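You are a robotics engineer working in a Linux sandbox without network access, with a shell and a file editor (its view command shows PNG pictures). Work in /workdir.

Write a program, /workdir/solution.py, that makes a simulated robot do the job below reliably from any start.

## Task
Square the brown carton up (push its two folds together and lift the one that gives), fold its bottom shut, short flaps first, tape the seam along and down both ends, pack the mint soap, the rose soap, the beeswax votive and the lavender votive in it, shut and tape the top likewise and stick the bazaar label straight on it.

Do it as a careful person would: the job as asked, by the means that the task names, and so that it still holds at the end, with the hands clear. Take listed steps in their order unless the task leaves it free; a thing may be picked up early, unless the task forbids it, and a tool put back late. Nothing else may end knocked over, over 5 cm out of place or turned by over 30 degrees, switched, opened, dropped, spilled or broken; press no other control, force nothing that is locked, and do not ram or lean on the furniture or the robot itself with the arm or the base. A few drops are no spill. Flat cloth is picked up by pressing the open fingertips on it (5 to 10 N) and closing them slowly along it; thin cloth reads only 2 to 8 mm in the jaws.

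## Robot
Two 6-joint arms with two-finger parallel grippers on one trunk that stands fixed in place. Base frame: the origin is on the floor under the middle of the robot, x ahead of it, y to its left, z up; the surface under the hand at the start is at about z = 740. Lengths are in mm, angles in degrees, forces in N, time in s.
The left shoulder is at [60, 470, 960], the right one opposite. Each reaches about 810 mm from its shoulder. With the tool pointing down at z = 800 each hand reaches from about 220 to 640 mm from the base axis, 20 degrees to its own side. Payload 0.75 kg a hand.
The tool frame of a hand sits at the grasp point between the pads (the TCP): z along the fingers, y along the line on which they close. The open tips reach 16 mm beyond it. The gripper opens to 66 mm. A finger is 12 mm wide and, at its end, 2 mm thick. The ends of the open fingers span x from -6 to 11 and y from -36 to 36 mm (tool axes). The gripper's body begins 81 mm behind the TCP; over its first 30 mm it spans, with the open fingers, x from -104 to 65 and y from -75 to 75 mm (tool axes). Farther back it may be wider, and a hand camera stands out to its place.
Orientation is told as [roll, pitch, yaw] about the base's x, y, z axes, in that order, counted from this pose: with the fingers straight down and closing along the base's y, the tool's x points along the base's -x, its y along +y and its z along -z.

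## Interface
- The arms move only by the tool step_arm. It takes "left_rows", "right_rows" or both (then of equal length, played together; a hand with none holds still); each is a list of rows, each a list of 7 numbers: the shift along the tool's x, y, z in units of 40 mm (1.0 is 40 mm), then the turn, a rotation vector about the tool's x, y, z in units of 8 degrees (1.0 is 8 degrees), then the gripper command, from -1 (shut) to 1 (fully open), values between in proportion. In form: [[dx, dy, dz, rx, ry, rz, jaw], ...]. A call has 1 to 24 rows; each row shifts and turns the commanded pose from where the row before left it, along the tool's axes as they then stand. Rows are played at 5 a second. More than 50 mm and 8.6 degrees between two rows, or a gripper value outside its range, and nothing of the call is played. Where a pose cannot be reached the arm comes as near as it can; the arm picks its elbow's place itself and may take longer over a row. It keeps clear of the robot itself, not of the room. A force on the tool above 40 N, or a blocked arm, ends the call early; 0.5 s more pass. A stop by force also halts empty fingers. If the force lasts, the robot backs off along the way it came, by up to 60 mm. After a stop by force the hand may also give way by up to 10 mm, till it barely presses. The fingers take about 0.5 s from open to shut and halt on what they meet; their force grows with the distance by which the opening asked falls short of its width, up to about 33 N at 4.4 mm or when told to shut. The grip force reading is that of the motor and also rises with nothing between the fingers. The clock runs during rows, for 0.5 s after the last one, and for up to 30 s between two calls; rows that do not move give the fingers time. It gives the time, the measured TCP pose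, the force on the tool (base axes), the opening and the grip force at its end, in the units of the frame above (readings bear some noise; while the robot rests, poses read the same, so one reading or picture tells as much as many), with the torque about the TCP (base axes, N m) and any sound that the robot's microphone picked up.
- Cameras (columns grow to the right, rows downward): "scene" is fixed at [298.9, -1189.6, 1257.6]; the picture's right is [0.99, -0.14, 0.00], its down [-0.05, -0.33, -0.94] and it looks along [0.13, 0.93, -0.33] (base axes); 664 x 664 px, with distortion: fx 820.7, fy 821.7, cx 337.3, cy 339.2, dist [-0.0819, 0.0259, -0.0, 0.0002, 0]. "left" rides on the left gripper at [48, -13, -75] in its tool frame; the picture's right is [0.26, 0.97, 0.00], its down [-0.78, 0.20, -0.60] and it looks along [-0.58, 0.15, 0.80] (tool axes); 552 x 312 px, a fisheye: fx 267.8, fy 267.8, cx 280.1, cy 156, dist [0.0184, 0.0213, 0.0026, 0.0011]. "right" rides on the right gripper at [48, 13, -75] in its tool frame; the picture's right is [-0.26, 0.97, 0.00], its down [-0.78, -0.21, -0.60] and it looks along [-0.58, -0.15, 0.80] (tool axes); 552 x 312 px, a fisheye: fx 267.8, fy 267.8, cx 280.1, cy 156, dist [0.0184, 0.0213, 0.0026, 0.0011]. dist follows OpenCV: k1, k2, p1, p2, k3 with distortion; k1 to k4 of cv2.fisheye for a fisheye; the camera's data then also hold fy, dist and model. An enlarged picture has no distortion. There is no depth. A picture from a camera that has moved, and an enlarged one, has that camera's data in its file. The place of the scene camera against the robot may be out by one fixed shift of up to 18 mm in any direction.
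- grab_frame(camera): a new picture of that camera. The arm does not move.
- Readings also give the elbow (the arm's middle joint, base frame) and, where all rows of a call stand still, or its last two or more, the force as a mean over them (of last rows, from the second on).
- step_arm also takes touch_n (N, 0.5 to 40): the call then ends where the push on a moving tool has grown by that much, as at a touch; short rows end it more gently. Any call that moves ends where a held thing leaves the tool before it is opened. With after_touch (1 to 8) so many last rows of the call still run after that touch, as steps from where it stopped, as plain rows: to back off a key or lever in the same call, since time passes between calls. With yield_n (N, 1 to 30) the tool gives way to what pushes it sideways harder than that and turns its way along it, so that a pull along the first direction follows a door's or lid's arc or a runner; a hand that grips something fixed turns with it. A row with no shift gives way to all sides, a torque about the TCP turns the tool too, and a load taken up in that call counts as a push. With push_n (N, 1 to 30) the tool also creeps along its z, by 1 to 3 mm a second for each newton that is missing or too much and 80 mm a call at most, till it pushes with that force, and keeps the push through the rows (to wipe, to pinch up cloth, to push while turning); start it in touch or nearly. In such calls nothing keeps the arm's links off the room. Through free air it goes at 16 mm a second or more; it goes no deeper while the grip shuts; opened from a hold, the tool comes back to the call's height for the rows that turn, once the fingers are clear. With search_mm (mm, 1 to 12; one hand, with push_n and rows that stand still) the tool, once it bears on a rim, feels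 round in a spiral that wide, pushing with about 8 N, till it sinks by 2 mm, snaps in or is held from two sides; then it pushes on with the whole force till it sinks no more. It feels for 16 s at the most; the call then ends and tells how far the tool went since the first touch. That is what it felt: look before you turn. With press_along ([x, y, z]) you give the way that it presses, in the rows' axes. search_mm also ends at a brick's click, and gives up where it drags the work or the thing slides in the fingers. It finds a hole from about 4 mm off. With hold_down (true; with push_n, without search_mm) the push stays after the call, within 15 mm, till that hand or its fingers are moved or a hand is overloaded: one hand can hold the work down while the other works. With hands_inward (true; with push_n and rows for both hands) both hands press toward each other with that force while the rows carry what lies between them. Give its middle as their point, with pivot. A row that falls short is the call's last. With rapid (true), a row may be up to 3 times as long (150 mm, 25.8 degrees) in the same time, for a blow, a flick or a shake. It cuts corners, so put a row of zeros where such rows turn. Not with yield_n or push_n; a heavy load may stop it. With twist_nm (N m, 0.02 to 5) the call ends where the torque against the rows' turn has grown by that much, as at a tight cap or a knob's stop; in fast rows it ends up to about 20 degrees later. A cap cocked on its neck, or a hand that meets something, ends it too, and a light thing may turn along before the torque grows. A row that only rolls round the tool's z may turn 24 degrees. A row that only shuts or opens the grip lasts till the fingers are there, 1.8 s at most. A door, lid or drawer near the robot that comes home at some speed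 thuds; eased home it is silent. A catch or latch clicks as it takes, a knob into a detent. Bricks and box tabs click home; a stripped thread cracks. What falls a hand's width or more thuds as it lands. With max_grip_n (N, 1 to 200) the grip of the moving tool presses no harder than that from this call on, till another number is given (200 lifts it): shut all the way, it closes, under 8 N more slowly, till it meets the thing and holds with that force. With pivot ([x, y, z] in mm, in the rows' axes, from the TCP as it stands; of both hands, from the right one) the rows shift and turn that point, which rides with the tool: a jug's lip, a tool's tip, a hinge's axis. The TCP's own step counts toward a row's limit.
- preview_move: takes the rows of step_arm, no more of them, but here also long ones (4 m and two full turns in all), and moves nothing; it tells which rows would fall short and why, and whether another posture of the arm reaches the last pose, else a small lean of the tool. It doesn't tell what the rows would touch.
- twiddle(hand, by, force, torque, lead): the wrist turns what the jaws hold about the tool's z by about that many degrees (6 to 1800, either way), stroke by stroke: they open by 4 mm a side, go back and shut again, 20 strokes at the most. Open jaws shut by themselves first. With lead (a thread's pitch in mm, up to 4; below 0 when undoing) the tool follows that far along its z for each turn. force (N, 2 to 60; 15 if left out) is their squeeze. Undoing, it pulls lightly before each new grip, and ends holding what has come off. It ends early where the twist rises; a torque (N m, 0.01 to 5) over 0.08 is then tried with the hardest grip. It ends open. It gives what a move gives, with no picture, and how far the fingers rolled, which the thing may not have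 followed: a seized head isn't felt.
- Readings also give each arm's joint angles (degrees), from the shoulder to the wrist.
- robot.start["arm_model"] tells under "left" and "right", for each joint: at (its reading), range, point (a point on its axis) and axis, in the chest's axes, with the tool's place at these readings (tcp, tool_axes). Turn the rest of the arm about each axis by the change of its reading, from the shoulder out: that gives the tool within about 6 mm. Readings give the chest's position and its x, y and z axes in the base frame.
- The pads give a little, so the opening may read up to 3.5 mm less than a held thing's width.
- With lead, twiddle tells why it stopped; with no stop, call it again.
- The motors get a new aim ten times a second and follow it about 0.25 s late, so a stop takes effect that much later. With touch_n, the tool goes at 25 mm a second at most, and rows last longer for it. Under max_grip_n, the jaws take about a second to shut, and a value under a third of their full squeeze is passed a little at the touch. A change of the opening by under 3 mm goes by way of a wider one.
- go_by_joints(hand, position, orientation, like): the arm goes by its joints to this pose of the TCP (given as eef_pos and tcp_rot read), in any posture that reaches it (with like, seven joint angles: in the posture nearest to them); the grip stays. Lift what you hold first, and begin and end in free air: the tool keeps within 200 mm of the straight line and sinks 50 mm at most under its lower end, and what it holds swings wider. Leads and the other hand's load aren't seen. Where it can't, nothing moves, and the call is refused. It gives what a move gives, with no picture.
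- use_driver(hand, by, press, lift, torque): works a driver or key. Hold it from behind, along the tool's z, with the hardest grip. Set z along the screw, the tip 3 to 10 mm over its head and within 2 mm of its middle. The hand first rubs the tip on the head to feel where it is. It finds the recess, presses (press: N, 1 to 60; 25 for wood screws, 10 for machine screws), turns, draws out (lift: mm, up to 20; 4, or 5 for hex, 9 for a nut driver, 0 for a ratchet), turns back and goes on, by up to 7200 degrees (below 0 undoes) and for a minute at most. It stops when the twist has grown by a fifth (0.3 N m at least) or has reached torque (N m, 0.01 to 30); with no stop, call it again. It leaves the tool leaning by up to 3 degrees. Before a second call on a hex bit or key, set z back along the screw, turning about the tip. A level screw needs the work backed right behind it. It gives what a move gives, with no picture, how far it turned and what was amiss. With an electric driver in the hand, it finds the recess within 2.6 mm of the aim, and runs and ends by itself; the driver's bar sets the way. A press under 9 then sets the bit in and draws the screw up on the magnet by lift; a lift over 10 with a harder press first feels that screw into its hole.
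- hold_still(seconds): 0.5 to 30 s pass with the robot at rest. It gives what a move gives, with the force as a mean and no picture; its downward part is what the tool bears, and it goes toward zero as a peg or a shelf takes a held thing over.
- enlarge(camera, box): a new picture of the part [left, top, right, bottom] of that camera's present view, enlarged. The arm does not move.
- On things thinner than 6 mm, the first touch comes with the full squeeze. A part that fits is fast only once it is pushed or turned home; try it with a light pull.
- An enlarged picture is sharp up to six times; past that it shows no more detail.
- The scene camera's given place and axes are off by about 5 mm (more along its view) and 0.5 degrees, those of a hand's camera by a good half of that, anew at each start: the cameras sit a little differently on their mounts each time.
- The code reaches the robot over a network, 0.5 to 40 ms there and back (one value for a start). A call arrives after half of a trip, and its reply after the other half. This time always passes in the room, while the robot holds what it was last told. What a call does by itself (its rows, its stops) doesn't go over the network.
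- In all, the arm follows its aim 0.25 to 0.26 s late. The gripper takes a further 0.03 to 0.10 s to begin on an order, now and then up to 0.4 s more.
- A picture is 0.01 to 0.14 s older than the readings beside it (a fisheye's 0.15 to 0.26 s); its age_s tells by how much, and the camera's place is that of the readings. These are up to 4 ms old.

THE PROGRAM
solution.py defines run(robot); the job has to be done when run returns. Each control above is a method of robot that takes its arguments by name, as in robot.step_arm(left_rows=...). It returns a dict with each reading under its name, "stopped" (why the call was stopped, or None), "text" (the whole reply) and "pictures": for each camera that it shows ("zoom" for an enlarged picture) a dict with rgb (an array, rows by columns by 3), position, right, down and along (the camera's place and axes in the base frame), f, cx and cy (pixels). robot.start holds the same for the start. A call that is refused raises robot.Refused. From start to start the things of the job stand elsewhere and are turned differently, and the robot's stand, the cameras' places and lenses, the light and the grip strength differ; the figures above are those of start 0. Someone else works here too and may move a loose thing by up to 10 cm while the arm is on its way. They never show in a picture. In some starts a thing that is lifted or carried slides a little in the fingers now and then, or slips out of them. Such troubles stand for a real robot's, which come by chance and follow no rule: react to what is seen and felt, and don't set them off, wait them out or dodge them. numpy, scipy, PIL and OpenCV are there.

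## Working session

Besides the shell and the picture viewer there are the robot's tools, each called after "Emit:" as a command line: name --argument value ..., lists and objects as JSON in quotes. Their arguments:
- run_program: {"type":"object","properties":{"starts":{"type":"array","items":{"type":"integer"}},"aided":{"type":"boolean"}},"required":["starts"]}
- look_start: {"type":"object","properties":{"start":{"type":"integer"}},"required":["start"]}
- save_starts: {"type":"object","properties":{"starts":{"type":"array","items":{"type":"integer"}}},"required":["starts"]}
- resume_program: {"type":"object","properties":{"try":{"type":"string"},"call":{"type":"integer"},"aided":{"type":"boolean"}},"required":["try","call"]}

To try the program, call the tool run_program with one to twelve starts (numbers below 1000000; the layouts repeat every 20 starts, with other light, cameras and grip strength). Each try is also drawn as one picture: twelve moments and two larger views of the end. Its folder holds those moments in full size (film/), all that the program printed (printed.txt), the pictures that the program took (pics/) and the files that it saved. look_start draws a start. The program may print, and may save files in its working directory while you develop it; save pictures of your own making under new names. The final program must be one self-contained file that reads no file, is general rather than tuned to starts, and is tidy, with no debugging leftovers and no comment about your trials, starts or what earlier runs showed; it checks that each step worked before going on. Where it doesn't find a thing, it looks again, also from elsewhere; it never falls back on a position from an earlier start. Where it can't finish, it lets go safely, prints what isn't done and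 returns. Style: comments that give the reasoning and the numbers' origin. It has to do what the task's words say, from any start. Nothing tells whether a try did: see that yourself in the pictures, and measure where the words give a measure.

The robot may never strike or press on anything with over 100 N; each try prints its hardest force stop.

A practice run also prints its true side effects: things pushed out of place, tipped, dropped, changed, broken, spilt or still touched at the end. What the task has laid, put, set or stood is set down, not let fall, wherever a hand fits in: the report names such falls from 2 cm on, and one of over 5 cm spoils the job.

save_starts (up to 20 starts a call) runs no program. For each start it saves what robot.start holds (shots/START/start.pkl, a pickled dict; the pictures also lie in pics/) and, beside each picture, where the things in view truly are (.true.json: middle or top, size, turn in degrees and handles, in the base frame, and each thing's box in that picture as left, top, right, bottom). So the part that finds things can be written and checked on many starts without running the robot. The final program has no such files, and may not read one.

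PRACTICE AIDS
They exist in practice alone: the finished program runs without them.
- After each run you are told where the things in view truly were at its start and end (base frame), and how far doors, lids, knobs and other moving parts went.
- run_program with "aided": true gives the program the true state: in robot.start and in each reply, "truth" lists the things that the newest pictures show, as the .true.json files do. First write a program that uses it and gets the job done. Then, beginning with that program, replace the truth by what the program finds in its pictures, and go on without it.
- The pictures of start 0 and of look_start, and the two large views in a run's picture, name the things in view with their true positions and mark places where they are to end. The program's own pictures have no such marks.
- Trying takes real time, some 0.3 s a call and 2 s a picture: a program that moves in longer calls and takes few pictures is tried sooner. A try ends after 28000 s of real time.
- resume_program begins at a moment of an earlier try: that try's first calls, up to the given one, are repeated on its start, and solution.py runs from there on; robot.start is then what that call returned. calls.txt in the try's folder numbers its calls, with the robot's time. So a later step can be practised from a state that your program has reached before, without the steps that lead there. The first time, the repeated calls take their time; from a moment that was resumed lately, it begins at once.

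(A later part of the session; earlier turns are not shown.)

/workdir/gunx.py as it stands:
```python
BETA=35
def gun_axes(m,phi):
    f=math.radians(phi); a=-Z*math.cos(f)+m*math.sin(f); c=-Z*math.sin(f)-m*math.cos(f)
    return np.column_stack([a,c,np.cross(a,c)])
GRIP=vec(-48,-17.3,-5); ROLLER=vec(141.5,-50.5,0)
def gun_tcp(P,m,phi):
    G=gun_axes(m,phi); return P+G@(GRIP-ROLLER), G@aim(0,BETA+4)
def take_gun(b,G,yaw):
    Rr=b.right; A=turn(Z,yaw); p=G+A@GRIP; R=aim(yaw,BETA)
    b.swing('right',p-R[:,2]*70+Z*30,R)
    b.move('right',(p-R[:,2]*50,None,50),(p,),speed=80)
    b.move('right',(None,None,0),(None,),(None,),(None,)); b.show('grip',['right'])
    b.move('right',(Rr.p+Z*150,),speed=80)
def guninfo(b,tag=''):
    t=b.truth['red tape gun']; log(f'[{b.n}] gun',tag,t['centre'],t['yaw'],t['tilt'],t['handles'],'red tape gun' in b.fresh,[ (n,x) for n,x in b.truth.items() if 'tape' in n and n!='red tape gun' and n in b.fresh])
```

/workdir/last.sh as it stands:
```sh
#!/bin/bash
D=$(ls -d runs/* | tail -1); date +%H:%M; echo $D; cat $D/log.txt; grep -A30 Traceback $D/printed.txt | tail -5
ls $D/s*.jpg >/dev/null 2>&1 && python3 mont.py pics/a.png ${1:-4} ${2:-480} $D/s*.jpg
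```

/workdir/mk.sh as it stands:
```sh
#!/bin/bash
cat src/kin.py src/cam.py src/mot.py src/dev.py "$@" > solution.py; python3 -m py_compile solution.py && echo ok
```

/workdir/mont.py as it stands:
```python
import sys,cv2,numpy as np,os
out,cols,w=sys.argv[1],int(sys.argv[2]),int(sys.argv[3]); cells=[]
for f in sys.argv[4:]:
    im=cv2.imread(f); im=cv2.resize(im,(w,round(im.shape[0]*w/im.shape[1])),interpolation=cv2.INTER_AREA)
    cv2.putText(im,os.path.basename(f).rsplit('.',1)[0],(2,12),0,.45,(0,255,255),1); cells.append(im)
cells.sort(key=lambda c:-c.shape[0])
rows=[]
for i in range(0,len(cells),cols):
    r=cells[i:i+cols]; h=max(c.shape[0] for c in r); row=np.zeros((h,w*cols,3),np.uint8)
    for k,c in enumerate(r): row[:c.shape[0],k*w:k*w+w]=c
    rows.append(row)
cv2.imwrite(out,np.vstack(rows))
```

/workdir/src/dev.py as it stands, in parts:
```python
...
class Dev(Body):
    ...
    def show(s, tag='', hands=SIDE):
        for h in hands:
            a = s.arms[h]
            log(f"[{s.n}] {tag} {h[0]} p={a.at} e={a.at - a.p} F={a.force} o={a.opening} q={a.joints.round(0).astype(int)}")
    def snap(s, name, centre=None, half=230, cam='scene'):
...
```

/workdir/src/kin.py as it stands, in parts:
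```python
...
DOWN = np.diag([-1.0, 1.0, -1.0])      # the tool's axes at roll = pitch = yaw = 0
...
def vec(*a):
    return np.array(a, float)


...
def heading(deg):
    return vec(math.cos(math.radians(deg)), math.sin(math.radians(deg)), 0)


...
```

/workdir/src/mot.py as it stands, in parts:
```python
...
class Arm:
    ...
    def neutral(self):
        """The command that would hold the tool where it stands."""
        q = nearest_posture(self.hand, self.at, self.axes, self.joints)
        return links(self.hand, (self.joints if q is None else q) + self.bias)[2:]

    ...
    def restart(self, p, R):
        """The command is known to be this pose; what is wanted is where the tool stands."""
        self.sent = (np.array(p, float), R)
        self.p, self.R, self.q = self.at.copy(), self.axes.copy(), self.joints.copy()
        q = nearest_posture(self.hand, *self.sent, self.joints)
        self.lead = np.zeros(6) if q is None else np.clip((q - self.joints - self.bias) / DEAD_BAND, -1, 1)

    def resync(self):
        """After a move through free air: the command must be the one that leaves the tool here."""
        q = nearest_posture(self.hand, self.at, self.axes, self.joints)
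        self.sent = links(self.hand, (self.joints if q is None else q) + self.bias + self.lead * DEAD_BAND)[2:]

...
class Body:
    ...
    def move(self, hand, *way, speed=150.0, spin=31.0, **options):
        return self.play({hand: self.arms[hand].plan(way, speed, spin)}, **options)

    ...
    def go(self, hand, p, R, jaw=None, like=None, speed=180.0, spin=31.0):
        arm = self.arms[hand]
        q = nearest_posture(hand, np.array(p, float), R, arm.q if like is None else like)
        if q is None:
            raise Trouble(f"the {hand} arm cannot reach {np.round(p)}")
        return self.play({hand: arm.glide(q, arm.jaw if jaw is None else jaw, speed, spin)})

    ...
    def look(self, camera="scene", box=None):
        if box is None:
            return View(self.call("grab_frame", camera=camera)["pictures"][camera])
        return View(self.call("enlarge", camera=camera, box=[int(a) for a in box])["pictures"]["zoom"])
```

```bash
cd /workdir; for r in 018 019 020 021 022 023; do echo $r; ls runs/${r}*/ | tr '\n' ' '; ls runs/${r}*/pics | tr '\n' ' '; echo; done; ls runs/00[2-9]*/pics | head -120 | tr '\n' ' '
```

```text
018
calls.txt film film.png k.txt log.txt pics printed.txt s003_top.jpg s005_top.jpg s007_top.jpg s009_g.jpg s012_g.jpg s013_h.jpg s016_side.jpg s017_h.jpg s018_side.jpg s020_v.jpg s022_v.jpg s024_v.jpg s026_v.jpg solution.py 000_left.json 000_left.png 000_right.json 000_right.png 000_scene.json 000_scene.png 003_right.json 003_right.png 005_right.json 005_right.png 008_right.json 008_right.png 010_zoom.json 010_zoom.png 014_zoom.json 014_zoom.png 015_right.json 015_right.png 019_zoom.json 019_zoom.png 020_right.json 020_right.png 021_zoom.json 021_zoom.png 023_zoom.json 023_zoom.png 026_zoom.json 026_zoom.png 028_zoom.json 028_zoom.png 031_zoom.json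 031_zoom.png 
019
calls.txt film film.png k.txt log.txt pics printed.txt s005_g.jpg solution.py 000_left.json 000_left.png 000_right.json 000_right.png 000_scene.json 000_scene.png 006_zoom.json 006_zoom.png 
020
calls.txt film film.png k.txt log.txt pics printed.txt s005_g.jpg s014_over.jpg s015_over.jpg s021_touch.jpg s022_touch.jpg s024_50.jpg s025_50.jpg s027_100.jpg s028_100.jpg s030_up.jpg s031_up.jpg s033_tilt.jpg s034_tilt.jpg s036_tilt.jpg s037_tilt.jpg s039_tilt.jpg s040_tilt.jpg solution.py 000_left.json 000_left.png 000_right.json 000_right.png 000_scene.json 000_scene.png 006_zoom.json 006_zoom.png 018_left.json 018_left.png 019_zoom.json 019_zoom.png 025_left.json 025_left.png 026_zoom.json 026_zoom.png 029_left.json 029_left.png 030_zoom.json 030_zoom.png 032_left.json 032_left.png 033_zoom.json 033_zoom.png 035_left.json 035_left.png 036_zoom.json 036_zoom.png 039_left.json 039_left.png 040_zoom.json 040_zoom.png 042_left.json 042_left.png 043_zoom.json 043_zoom.png 045_left.json 045_left.png 046_zoom.json 046_zoom.png 
021
calls.txt film film.png log.txt pics printed.txt rec.pkl s022_touch.jpg s024_50.jpg s026_100.jpg s028_up.jpg s030_tilt.jpg s032_tilt.jpg s034_tilt.jpg solution.py 019_scene.json 019_scene.png 043_zoom.json 043_zoom.png 045_zoom.json 045_zoom.png 047_zoom.json 047_zoom.png 050_zoom.json 050_zoom.png 052_zoom.json 052_zoom.png 054_zoom.json 054_zoom.png 057_zoom.json 057_zoom.png 
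022
calls.txt film film.png log.txt pics printed.txt rec.pkl s018_touch.jpg s020_50.jpg s022_100.jpg s024_up.jpg s026_tilt.jpg s028_tilt.jpg s030_tilt.jpg solution.py 019_scene.json 019_scene.png 038_zoom.json 038_zoom.png 041_zoom.json 041_zoom.png 043_zoom.json 043_zoom.png 045_zoom.json 045_zoom.png 048_zoom.json 048_zoom.png 050_zoom.json 050_zoom.png 053_zoom.json 053_zoom.png 
023
calls.txt film film.png log.txt pics printed.txt rec.pkl s005_50.jpg s007_up.jpg s011_50.jpg s013_up.jpg solution.py 019_scene.json 019_scene.png 024_zoom.json 024_zoom.png 026_zoom.json 026_zoom.png 031_zoom.json 031_zoom.png 033_zoom.json 033_zoom.png 
runs/002_start0/pics: 000_left.json 000_left.png 000_right.json 000_right.png 000_scene.json 000_scene.png 001_zoom.json 001_zoom.png 002_zoom.json 002_zoom.png 003_zoom.json 003_zoom.png 004_zoom.json 004_zoom.png 005_zoom.json 005_zoom.png 006_zoom.json 006_zoom.png 008_right.json 008_right.png 009_zoom.json 009_zoom.png  runs/003_start0/pics: 000_left.json 000_left.png 000_right.json 000_right.png 000_scene.json 000_scene.png  runs/004_start0/pics: 000_left.json 000_left.png 000_right.json 000_right.png 000_scene.json 000_scene.png 011_right.json 011_right.png 013_right.json 013_right.png 014_zoom.json 014_zoom.png  runs/005_start0/pics: 000_left.json 000_left.png 000_right.json 000_right.png 000_scene.json 000_scene.png 071_right.json 071_right.png 072_scene.json 072_scene.png 075_right.json 075_right.png 076_scene.json 076_scene.png 079_right.json 079_right.png 080_scene.json 080_scene.png 083_right.json 083_right.png 084_scene.json 084_scene.png 087_right.json 087_right.png 088_scene.json 088_scene.png 091_right.json 091_right.png 092_scene.json 092_scene.png 095_right.json 095_right.png 096_scene.json 096_scene.png 099_left.json 099_left.png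 100_scene.json 100_scene.png 103_left.json 103_left.png 104_scene.json 104_scene.png 107_left.json 107_left.png 108_scene.json 108_scene.png  runs/006_start0/pics: 000_left.json 000_left.png 000_right.json 000_right.png 000_scene.json 000_scene.png 007_zoom.json 007_zoom.png 010_zoom.json 010_zoom.png 012_zoom.json 012_zoom.png 014_zoom.json 014_zoom.png 016_zoom.json 016_zoom.png 019_zoom.json 019_zoom.png 021_zoom.json 021_zoom.png 023_zoom.json 023_zoom.png 026_zoom.json 026_zoom.png 028_zoom.json 
```

```bash
cd /workdir; python3 mont.py pics/a.png 2 700 runs/018_start13/s003_top.jpg runs/018_start13/s005_top.jpg runs/018_start13/s020_v.jpg runs/018_start13/s016_side.jpg; python3 mont.py pics/b.png 3 480 runs/024_start13/s005_50.jpg runs/024_start13/s007_up.jpg runs/024_start13/s011_50.jpg runs/024_start13/s013_up.jpg runs/024_start13/s017_50.jpg runs/024_start13/s023_50.jpg
```

```text
(no output)
```

View /workdir/pics/a.png

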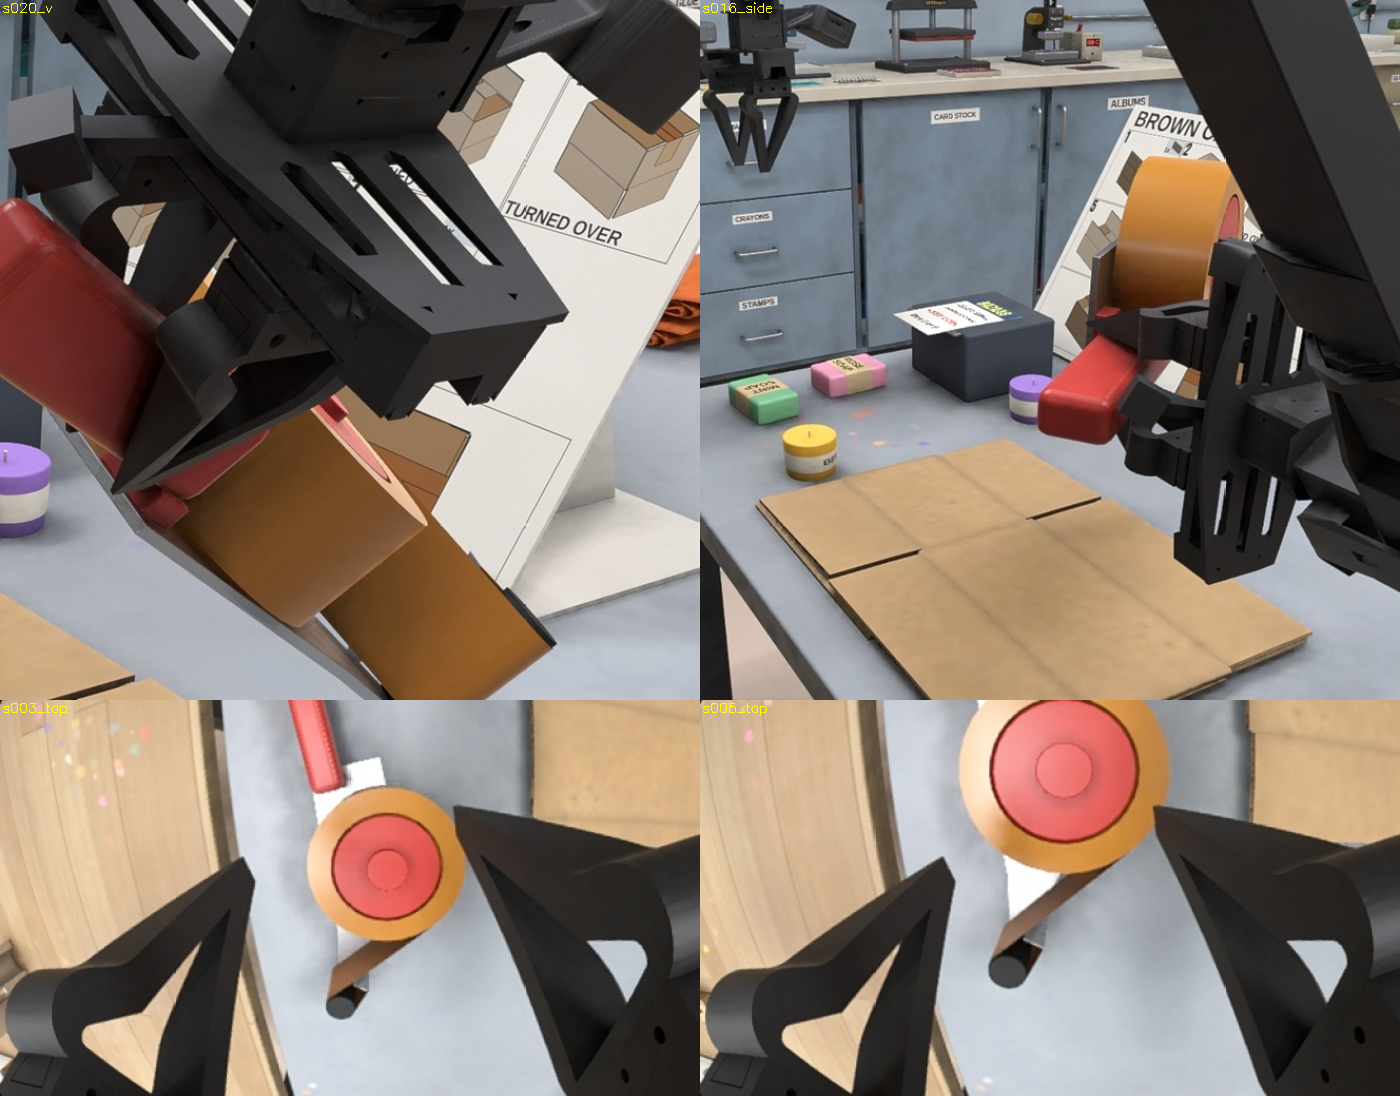

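View /workdir/pics/b.png

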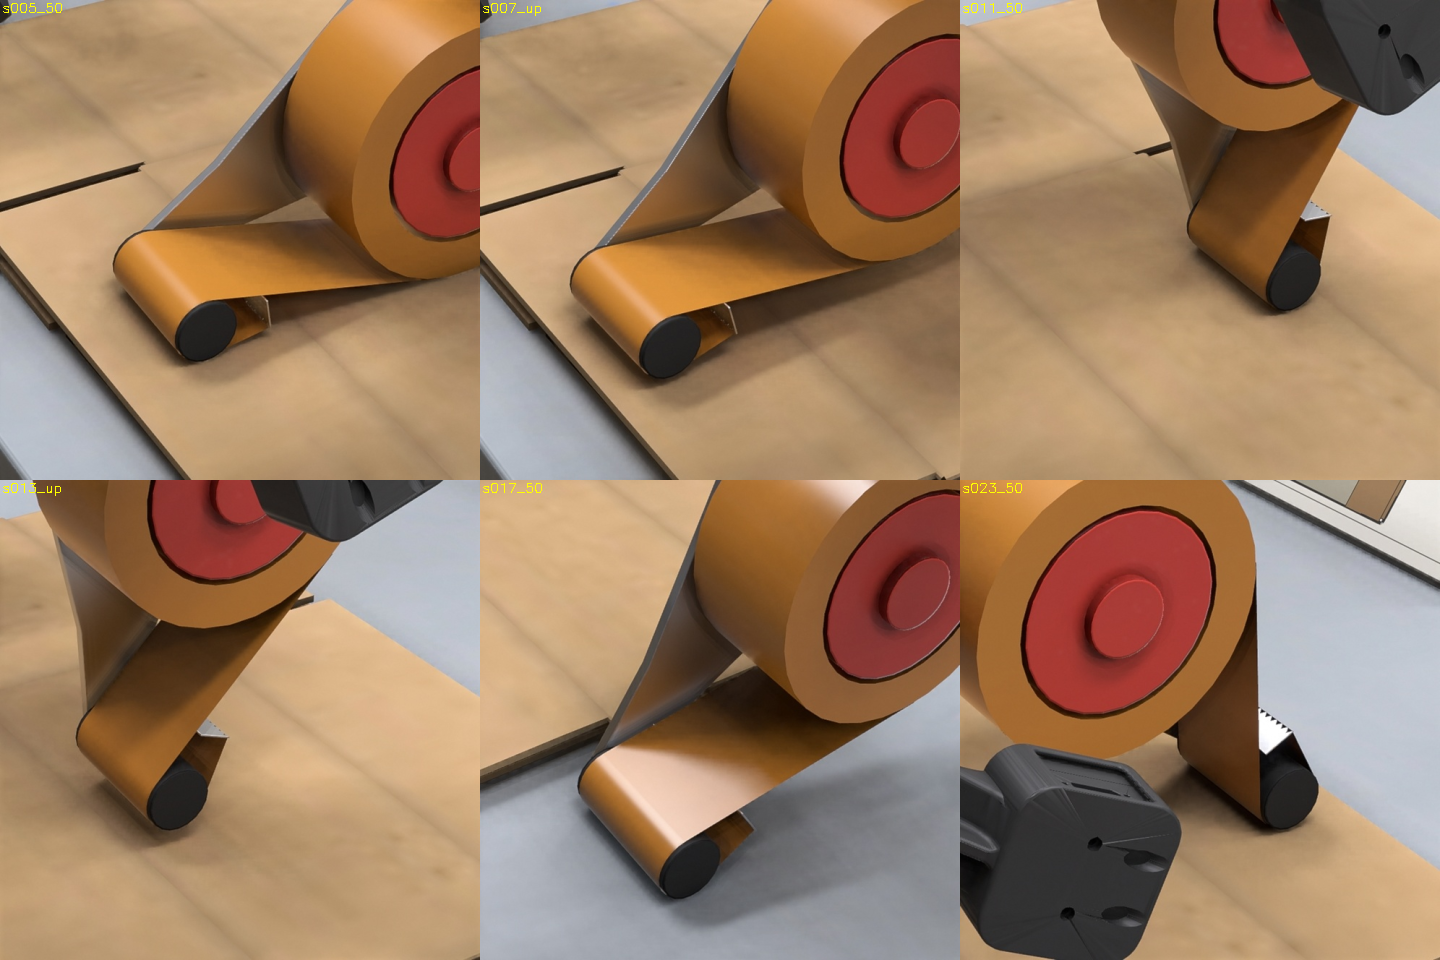

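```bash
cd /workdir; cat > exp.py <<'E'
def run(robot):
    b=Dev(robot); L,Rr=b.left,b.right
    Rr.bias+=vec(0,-.35,-.2,0,0,0); Rr.restart(*Rr.neutral())
    m=heading(180)
    b.scene=b.look()
    b.go('left',vec(300,330,1050),DOWN)
    def see(tag,P):
        b.show(tag,['right']); b.snap(tag,P+Z*20,110); guninfo(b)
    def press(f,*way,**k):
        b.move('right',*way,speed=20,push_n=f,press_along=[float(a) for a in Rr.R.T@-Z],**k)
        Rr.restart(*Rr.neutral())
    for phi,f,P,d in((-30,8,vec(470,-15,760),70),(-70,8,vec(490,-15,760),70),(-30,8,vec(420,-190,764),-60)):
        b.move('right',(Rr.p+Z*20,),gun_tcp(P+Z*35,m,phi),gun_tcp(P+Z*10,m,phi))
        press(f,*[(None,)]*20); 
        press(f,(Rr.p+m*d,)); see('50',P+m*20)
        b.move('right',(Rr.p+m*20+Z*45,),speed=40); Rr.resync(); see('up',P+m*20)
E
./mk.sh gunx.py exp.py; cat runs/020_start13/calls.txt | head -16 | cut -c1-150
```

```text
ok
1 2.8 s go_by_joints
2 4.8 s step_arm
3 6.3 s step_arm
4 8.9 s step_arm
5 8.9 s enlarge
6 10.9 s go_by_joints
7 11.8 s step_arm
8 17.2 s step_arm
9 19.3 s step_arm
10 20.4 s step_arm
11 21.1 s step_arm
12 21.9 s step_arm
13 22.6 s step_arm
14 22.6 s grab_frame
15 22.6 s enlarge
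16 23.4 s step_arm
```

Emit:
resume_program --try "020_start13" --call 13 --aided true

```text
start 13: the program crashed; ended at 40 s after 8 calls; force stops 0; side effects: bazaar gun is still touched; picture: runs/025_start13/film.png
truly, at the start (base frame, mm): brown carton middle [460.0, -50.0, 742.0], turned -90.0 degrees; mint soap middle [413.0, 246.0, 753.0], turned -174.0 degrees; brown carton inside top [415.0, -50.0, 818.0], turned -90.0 degrees; rose soap middle [516.0, 263.0, 753.0], turned -86.0 degrees; beeswax votive middle [401.0, 97.0, 758.0], turned 82.0 degrees; lavender votive middle [643.0, 102.0, 758.0], turned 173.0 degrees; bazaar label middle [625.0, 220.0, 815.0], turned -90.0 degrees; brown carton front bottom flap middle [371.0, -50.0, 742.0], turned to 0.0 degrees (shut 90.0, open 0.0); brown carton left bottom flap middle [375.0, -15.0, 748.0], turned to 0.0 degrees (shut 90.0, open 0.0); brown carton back bottom flap middle [371.0, -200.0, 751.0], turned to 0.0 degrees (shut 90.0, open 0.0); brown carton left wall middle [460.0, -15.0, 748.0], turned to 2.0 degrees (shut 90.0, open 0.0); brown carton back wall middle [460.0, -200.0, 751.0], turned to 178.0 degrees (shut 90.0, open 0.0); brown carton right bottom flap middle [375.0, -235.0, 744.0], turned to -0.0 degrees (shut 90.0, open 0.0); label feeder middle [651.0, 220.0, 777.0], turned -90.0 degrees; brown carton right wall middle [460.0, -235.0, 744.0], turned to 2.0 degrees (shut 90.0, open 0.0); brown carton left top flap middle [545.0, -15.0, 748.0], turned to 0.0 degrees (shut 90.0, open 0.0)
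truly, at the end (base frame, mm): brown carton middle [460.0, -50.0, 742.0], turned -90.0 degrees; mint soap middle [413.0, 246.0, 753.0], turned -174.0 degrees; brown carton inside top [415.0, -50.0, 818.0], turned -90.0 degrees; rose soap middle [516.0, 263.0, 753.0], turned -86.0 degrees; beeswax votive middle [401.0, 97.0, 758.0], turned 82.0 degrees; lavender votive middle [643.0, 102.0, 758.0], turned 173.0 degrees; bazaar label middle [625.0, 220.0, 815.0], turned -90.0 degrees; red tape gun middle [370.0, -20.0, 907.0], turned 0.0 degrees; brown carton left bottom flap middle [375.0, -15.0, 748.0], turned to 0.0 degrees (shut 90.0, open 0.0); brown carton front bottom flap middle [371.0, -50.0, 742.0], turned to 0.0 degrees (shut 90.0, open 0.0); brown carton left wall middle [460.0, -15.0, 748.0], turned to 2.0 degrees (shut 90.0, open 0.0); brown carton back bottom flap middle [371.0, -200.0, 751.0], turned to 0.0 degrees (shut 90.0, open 0.0); brown carton left top flap middle [545.0, -15.0, 748.0], turned to 0.0 degrees (shut 90.0, open 0.0); brown carton back wall middle [460.0, -200.0, 751.0], turned to 178.0 degrees (shut 90.0, open 0.0); brown carton right bottom flap middle [375.0, -235.0, 744.0], turned to -0.0 degrees (shut 90.0, open 0.0); brown carton front top flap middle [549.0, -50.0, 742.0], turned to 0.0 degrees (shut 90.0, open 0.0)
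truly, parts that move: brown carton front bottom flap turns from 90 (shut) to 0 (open) degrees: 0 at the start, 0 to 0 on the way, 0 at the end; brown carton left bottom flap turns from 90 (shut) to 0 (open) degrees: 0 at the start, 0 to 0 on the way, 0 at the end; brown carton back bottom flap turns from 90 (shut) to 0 (open) degrees: 0 at the start, 0 to 0 on the way, 0 at the end; brown carton left wall turns from 90 (shut) to 0 (open) degrees: 2 at the start, 2 to 2 on the way, 2 at the end; brown carton back wall turns from 90 (shut) to 0 (open) degrees: 178 at the start, 178 to 178 on the way, 178 at the end; brown carton right bottom flap turns from 90 (shut) to 0 (open) degrees: -0 at the start, -0 to -0 on the way, -0 at the end; brown carton right wall turns from 90 (shut) to 0 (open) degrees: 2 at the start, 2 to 2 on the way, 2 at the end; brown carton left top flap turns from 90 (shut) to 0 (open) degrees: 0 at the start, 0 to 0 on the way, 0 at the end
Traceback (most recent call last):
  File "solution.py", line 458, in run
    b.move('right',(Rr.p+Z*20,),gun_tcp(P+Z*35,m,phi),gun_tcp(P+Z*10,m,phi))
    ~~~~~~^^^^^^^^^^^^^^^^^^^^^^^^^^^^^^^^^^^^^^^^^^^^^^^^^^^^^^^^^^^^^^^^^^
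  File "solution.py", line 300, in move
    return self.play({hand: self.arms[hand].plan(way, speed, spin)}, **options)
           ~~~~~~~~~^^^^^^^^^^^^^^^^^^^^^^^^^^^^^^^^^^^^^^^^^^^^^^^^^^^^^^^^^^^
  File "solution.py", line 406, in play
    r = super().play(rows, **k)
  File "solution.py", line 288, in play
    steps = {h: self.arms[h].commands(r + r[-1:] * (n - len(r))) for h, r in rows.items()}
                ~~~~~~~~~~~~~~~~~~~~~^^^^^^^^^^^^^^^^^^^^^^^^^^^
  File "solution.py", line 233, in commands
    raise Trouble(f"the {self.hand} arm cannot reach {np.round(p)} that way")
<run_path>.Trouble: the right arm cannot reach [319.  -5. 960.] that way
```

```bash
cd /workdir; ./last.sh 2 600
```

```text
18:33
runs/025_start13
[5] 50 r p=[338.4  -4.5 909.2] e=[0. 0. 0.] F=[5.5 7.3 3.8] o=25.4 q=[ 56  20 115 143  17 -14]
[6] gun  [396.0, -13.0, 893.0] -3.0 82 [[314.0, -12.0, 941.0]] True []
[7] up r p=[318.5 -11.  939.4] e=[  0.1  -6.5 -14.8] F=[ 4.5  5.6 -7.2] o=22.7 q=[ 58  14 116 129  10   7]
[8] gun  [370.0, -20.0, 907.0] 0.0 89 [[302.0, -21.0, 974.0]] True []
    steps = {h: self.arms[h].commands(r + r[-1:] * (n - len(r))) for h, r in rows.items()}
                ~~~~~~~~~~~~~~~~~~~~~^^^^^^^^^^^^^^^^^^^^^^^^^^^
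  File "solution.py", line 233, in commands
    raise Trouble(f"the {self.hand} arm cannot reach {np.round(p)} that way")
<run_path>.Trouble: the right arm cannot reach [319.  -5. 960.] that way
```

View /workdir/pics/a.png

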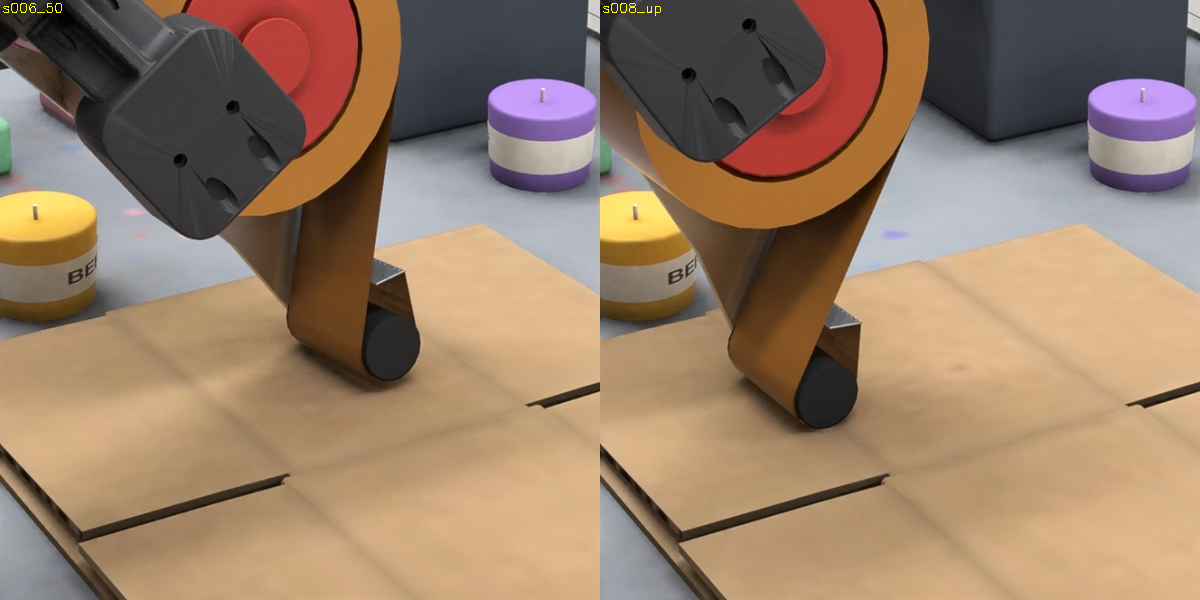

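```bash
cd /workdir; sed -n '/^def run/,$p' runs/017_start13/solution.py; cat runs/017_start13/log.txt | cut -c1-170 | head -70; python3 lay.py >/dev/null 2>&1; cat lay.py | head -30
```

```text
def run(robot):
    b=Dev(robot); L,Rr=b.left,b.right
    az=b.truth['brown carton inside']['yaw']; u=heading(az); w=vec(-u[1],u[0],0)
    F=np.array(b.truth['brown carton back wall']['centre'])-u*260; F[2]=740
    C=lambda a,bb,z: F+u*a+w*bb+Z*z
    RL=aim(az,45,-90); RR=aim(az+180,32,90)
    tcp=lambda tip,R: tip-R[:,2]*16
    b.move_both([(None,None,0)],[(None,None,0)])
    b.swing('left',tcp(C(0,0,70),RL),RL); b.swing('right',tcp(C(392,0,70),RR),RR)
    b.move_both([(tcp(C(0,0,24),RL),)],[(tcp(C(392,0,14),RR),)])
    b.feel({'right':-Z},30,step=2,lag=2)
    zr=Rr.at[2]
    at=lambda p,z: vec(p[0],p[1],z)
    b.move('right',(at(Rr.p,zr+12),),(at(Rr.p,zr+7),),speed=40)
    b.move('left',(tcp(C(-8,0,14),RL),))
    b.feel({'left':-Z},30,step=2,lag=2)
    if not b.feel({'right':-u},60,step=4,lag=3): return b.snap('t',C(185,0,40),260)
    Rr.p=at(Rr.at,Rr.p[2]); P0=Rr.p.copy()
    arc=lambda t: P0+u*150*(math.cos(math.radians(t))-1)+Z*150*(math.sin(math.radians(t))-.035)
    def push(f,*ts):
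        d=unit(arc(ts[-1])-L.p); L.push=d*f*.7; Rr.push=-d*f
        b.move_both([(L.p,),(L.p,)],[(arc(t),) for t in ts]+[(arc(ts[-1]),)],speed=60); b.show((f,ts[-1])); b.look('right'); b.carton()
    push(5,2); push(5,12); push(13,12); push(3,20,30); push(1,40,50,60); push(0,70,80,90)
    b.snap('t',C(150,0,70),260)
    for top in (90,105,120):
        push(0,*np.linspace(80,top,4))
        b.snap('t',C(150,0,70),260); b.carton()
        b.move('right',(Rr.p+u*120,),speed=60); b.snap('t',C(150,0,70),260); b.carton('released')
        b.call('hold_still',seconds=5); b.look('right'); b.carton('later')
        a=b.truth['brown carton right wall']['now']
        b.move('right',(arc(a)+u*30,),(arc(a),),*[(arc(t),) for t in np.linspace(a,80,4)],speed=60)
[14] feel right True [ 461.7 -341.1  751.2] lag [-0.3  0.4  1.1  0.  -0.5 -0.1 -0.4  0.1  1.7  3.6] F [-11.9  -3.4  14.4]
[23] feel left True [460.9  78.3 752.6] lag [-2.2 -3.4 -2.5 -1.6 -1.4 -0.   1.3] F [-5.3  3.2  6.1]
[33] feel right True [ 462.5 -306.1  758.2] lag [ 1.   0.5  0.8 -0.3  0.4  1.5  1.9  1.8  2.7  5.6] F [-6.9 -4.   3.9]
[34] (5, 2) l p=[461.4  77.9 752.2] e=[ 1.4 -1.4  0.9] F=[-4.3  5.   5.3] o=0.1 q=[ 32  49  87  71  39 -25]
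[34] (5, 2) r p=[ 463.3 -306.2  758.1] e=[ 0.8 -0.2 -0.1] F=[-6.5 -6.   3.5] o=0.2 q=[  8  36 106  49  44 -30]
[35]  btf=0 bw=178 ftf=0 lbf=0 ltf=0 lw=2 rbf=-0 rtf=-0 rw=2 ([461.0, -37.0, 742.0], -90.0, 0)
[36] (5, 12) l p=[461.5  77.9 751.9] e=[ 1.5 -1.4  0.6] F=[-4.9  5.8  5.1] o=0.1 q=[ 32  49  87  71  39 -25]
[36] (5, 12) r p=[ 462.8 -305.   782.9] e=[ 0.3 -2.2 -1.2] F=[ 7.5 -3.8 -6.9] o=0.2 q=[  8  33 107  47  46 -26]
[37]  btf=0 bw=178 ftf=0 lbf=0 ltf=0 lw=2 rbf=-0 rtf=-0 rw=2 ([461.0, -37.0, 750.0], -90.0, 4)
[38] (13, 12) l p=[461.5  78.1 751.7] e=[ 1.5 -1.2  0.4] F=[-5.7 11.9  3.9] o=0.1 q=[ 32  49  87  71  39 -25]
[38] (13, 12) r p=[ 462.  -302.5  783.7] e=[-0.5  0.3 -0.4] F=[  7.3 -12.4   0.8] o=0.2 q=[  9  33 107  47  46 -26]
[39]  btf=0 bw=168 ftf=0 lbf=0 ltf=0 lw=12 rbf=-0 rtf=-0 rw=12 ([460.0, -37.0, 742.0], -91.0, 0)
[40] (3, 30) l p=[461.5  78.5 751.1] e=[ 1.5 -0.8 -0.2] F=[-6.6  6.4  5.8] o=0.1 q=[ 32  49  87  71  39 -26]
[40] (3, 30) r p=[ 466.9 -297.1  826.1] e=[  4.4 -11.1  -1.9] F=[-0.7 -7.5 -5.6] o=0.2 q=[ 10  27 105  43  50 -18]
[41]  btf=0 bw=172 ftf=0 lbf=0 ltf=0 lw=8 rbf=-0 rtf=-0 rw=8 ([462.0, -36.0, 757.0], -90.0, 8)
[42] (1, 60) l p=[460.8  79.4 750.8] e=[ 0.8  0.1 -0.5] F=[-7.6  4.6  7. ] o=0.1 q=[ 32  49  87  70  39 -26]
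[42] (1, 60) r p=[ 465.4 -237.   880.5] e=[ 2.9 -5.9 -2.4] F=[ 0.3 -2.7 -5.7] o=0.2 q=[18 23 99 38 54 -4]
[43]  btf=0 bw=123 ftf=0 lbf=0 ltf=0 lw=57 rbf=-0 rtf=-0 rw=57 ([461.0, -37.0, 742.0], -90.0, 0)
[44] (0, 90) l p=[460.9  79.3 750.8] e=[ 0.9 -0.  -0.5] F=[-7.7  4.4  7.1] o=0.1 q=[ 32  49  87  70  39 -26]
[44] (0, 90) r p=[ 467.6 -160.5  904.4] e=[ 5.1 -4.4  1.4] F=[-7.8 -5.8  3.3] o=0.2 q=[27 26 90 36 54  8]
[45]  btf=0 bw=91 ftf=0 lbf=0 ltf=0 lw=89 rbf=-0 rtf=-0 rw=89 ([462.0, -38.0, 743.0], -90.0, 1)
[47] (0, np.float64(90.0)) l p=[460.9  79.1 750.8] e=[ 0.9 -0.2 -0.5] F=[-5.6  4.3  6.6] o=0.1 q=[ 32  49  87  70  39 -26]
[47] (0, np.float64(90.0)) r p=[ 467.5 -160.4  904.4] e=[ 5.  -4.3  1.4] F=[-6.8 -6.3  3.7] o=0.2 q=[27 26 90 36 54  8]
[48]  btf=0 bw=91 ftf=0 lbf=0 ltf=0 lw=89 rbf=-0 rtf=-0 rw=89 ([462.0, -38.0, 743.0], -90.0, 1)
[49]  btf=0 bw=91 ftf=0 lbf=0 ltf=0 lw=89 rbf=-0 rtf=-0 rw=89 ([462.0, -38.0, 743.0], -90.0, 1)
[51] released btf=0 bw=146 fbf=0 ftf=0 lbf=0 ltf=0 lw=34 rtf=-0 rw=34 ([460.0, -38.0, 742.0], -90.0, 0)
[53] later btf=0 bw=146 fbf=0 ftf=0 lbf=0 ltf=0 lw=34 rtf=-0 rw=34 ([460.0, -38.0, 742.0], -90.0, 0)
[55] (0, np.float64(105.0)) l p=[461.4  78.3 750.9] e=[ 1.4 -1.  -0.4] F=[-6.2  3.6  5.4] o=0.1 q=[ 32  49  87  71  39 -26]
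[55] (0, np.float64(105.0)) r p=[ 476.2 -134.4  896.9] e=[ 13.7 -17.1  -0.9] F=[ -7.1 -10.5   3.6] o=0.2 q=[29 30 85 34 53 13]
[56]  bbf=0 btf=0 bw=68 lbf=0 ltf=0 lw=112 rbf=-0 rtf=-0 rw=112 ([467.0, -65.0, 746.0], -88.0, 2)
[57]  bbf=0 btf=0 bw=68 lbf=0 ltf=0 lw=112 rbf=-0 rtf=-0 rw=112 ([467.0, -65.0, 746.0], -88.0, 2)
[59] released bbf=0 btf=0 bw=112 lbf=0 ltf=0 lw=68 rbf=-0 rtf=-0 rw=68 ([459.0, -64.0, 742.0], -90.0, 0)
[61] later bbf=0 btf=0 bw=112 lbf=0 ltf=0 lw=68 rbf=-0 rtf=-0 rw=68 ([459.0, -64.0, 742.0], -90.0, 0)
[63] (0, np.float64(120.0)) l p=[461.2  78.3 750.9] e=[ 1.2 -1.  -0.4] F=[-3.8  2.   5. ] o=0.1 q=[ 32  49  87  71  40 -26]
[63] (0, np.float64(120.0)) r p=[467.5 -86.1 882.7] e=[ 5.  -5.  -0.2] F=[-8.5 -8.6  3.7] o=0.2 q=[35 34 79 33 52 17]
[64]  bbf=0 btf=0 bw=46 lbf=0 ltf=0 lw=134 rbf=0 rtf=-0 rw=134 ([457.0, -95.0, 755.0], -90.0, 7)
[65]  bbf=0 btf=0 bw=46 lbf=0 ltf=0 lw=134 rbf=0 rtf=-0 rw=134 ([457.0, -95.0, 755.0], -90.0, 7)
[67] released bbf=0 btf=0 bw=58 ftf=0 ltf=0 lw=122 rbf=0 rtf=-0 rw=122 ([454.0, -198.0, 742.0], -91.0, 0)
[69] later bbf=0 btf=0 bw=58 ftf=0 ltf=0 lw=122 rbf=0 rtf=-0 rw=122 ([453.0, -198.0, 742.0], -91.0, 0)
import json,glob,pickle,numpy as np,cv2
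exec(open('src/kin.py').read()); exec(open('src/cam.py').read())
def truth(s):
    T={}
    for f in glob.glob(f'shots/{s}/pics/*.true.json'):
        d=json.load(open(f))
        for t in (d if isinstance(d,list) else d['things']): T[t['name']]=t
    return T
if __name__=='__main__':
  ims=[]
  for s in range(20):
    T=truth(s); st=pickle.load(open(f'shots/{s}/start.pkl','rb')); v=View(st['pictures']['scene'])
    k=0.36; W,H=int(1150*k),int(720*k)
    jj,ii=np.meshgrid(np.arange(W),np.arange(H)); P=np.stack([880-ii/k,400-jj/k,np.full(ii.shape,745.)],-1)
    px=v.pixels(P).astype(np.float32); im=cv2.remap(v.rgb[...,::-1],px[...,0],px[...,1],cv2.INTER_LINEAR).copy()
    to=lambda p:(int((400-p[1])*k),int((880-p[0])*k))
    def rect(c,yaw,a,b,col):
        u=heading(yaw);w=heading(yaw+90);c=np.array(c,float)
        cv2.polylines(im,[np.array([to(c+u*a/2*i+w*b/2*j) for i,j in((1,1),(1,-1),(-1,-1),(-1,1))])],True,col,1)
    for n,t in T.items():
        if 'size' in t and 'centre' in t and 'carton' not in n: rect(t['centre'],t['yaw'],*t['size'][:2],(0,0,255))
    t=T['brown carton inside']; u=heading(t['yaw']); 
    c=np.array(T['brown carton back wall']['centre'])-u*75; rect(c,t['yaw'],370,251,(255,0,0))
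    cv2.putText(im,str(s),(3,18),0,.6,(0,255,255),2)
    for x in(300,400,500,600): cv2.circle(im,to((x,0)),2,(0,0,0),-1);cv2.circle(im,to((x,-470)),2,(0,0,0),-1)
    ims.append(im)
  cv2.imwrite('pics/a.png',np.vstack([np.hstack(ims[i:i+4]) for i in range(0,20,4)]))
```

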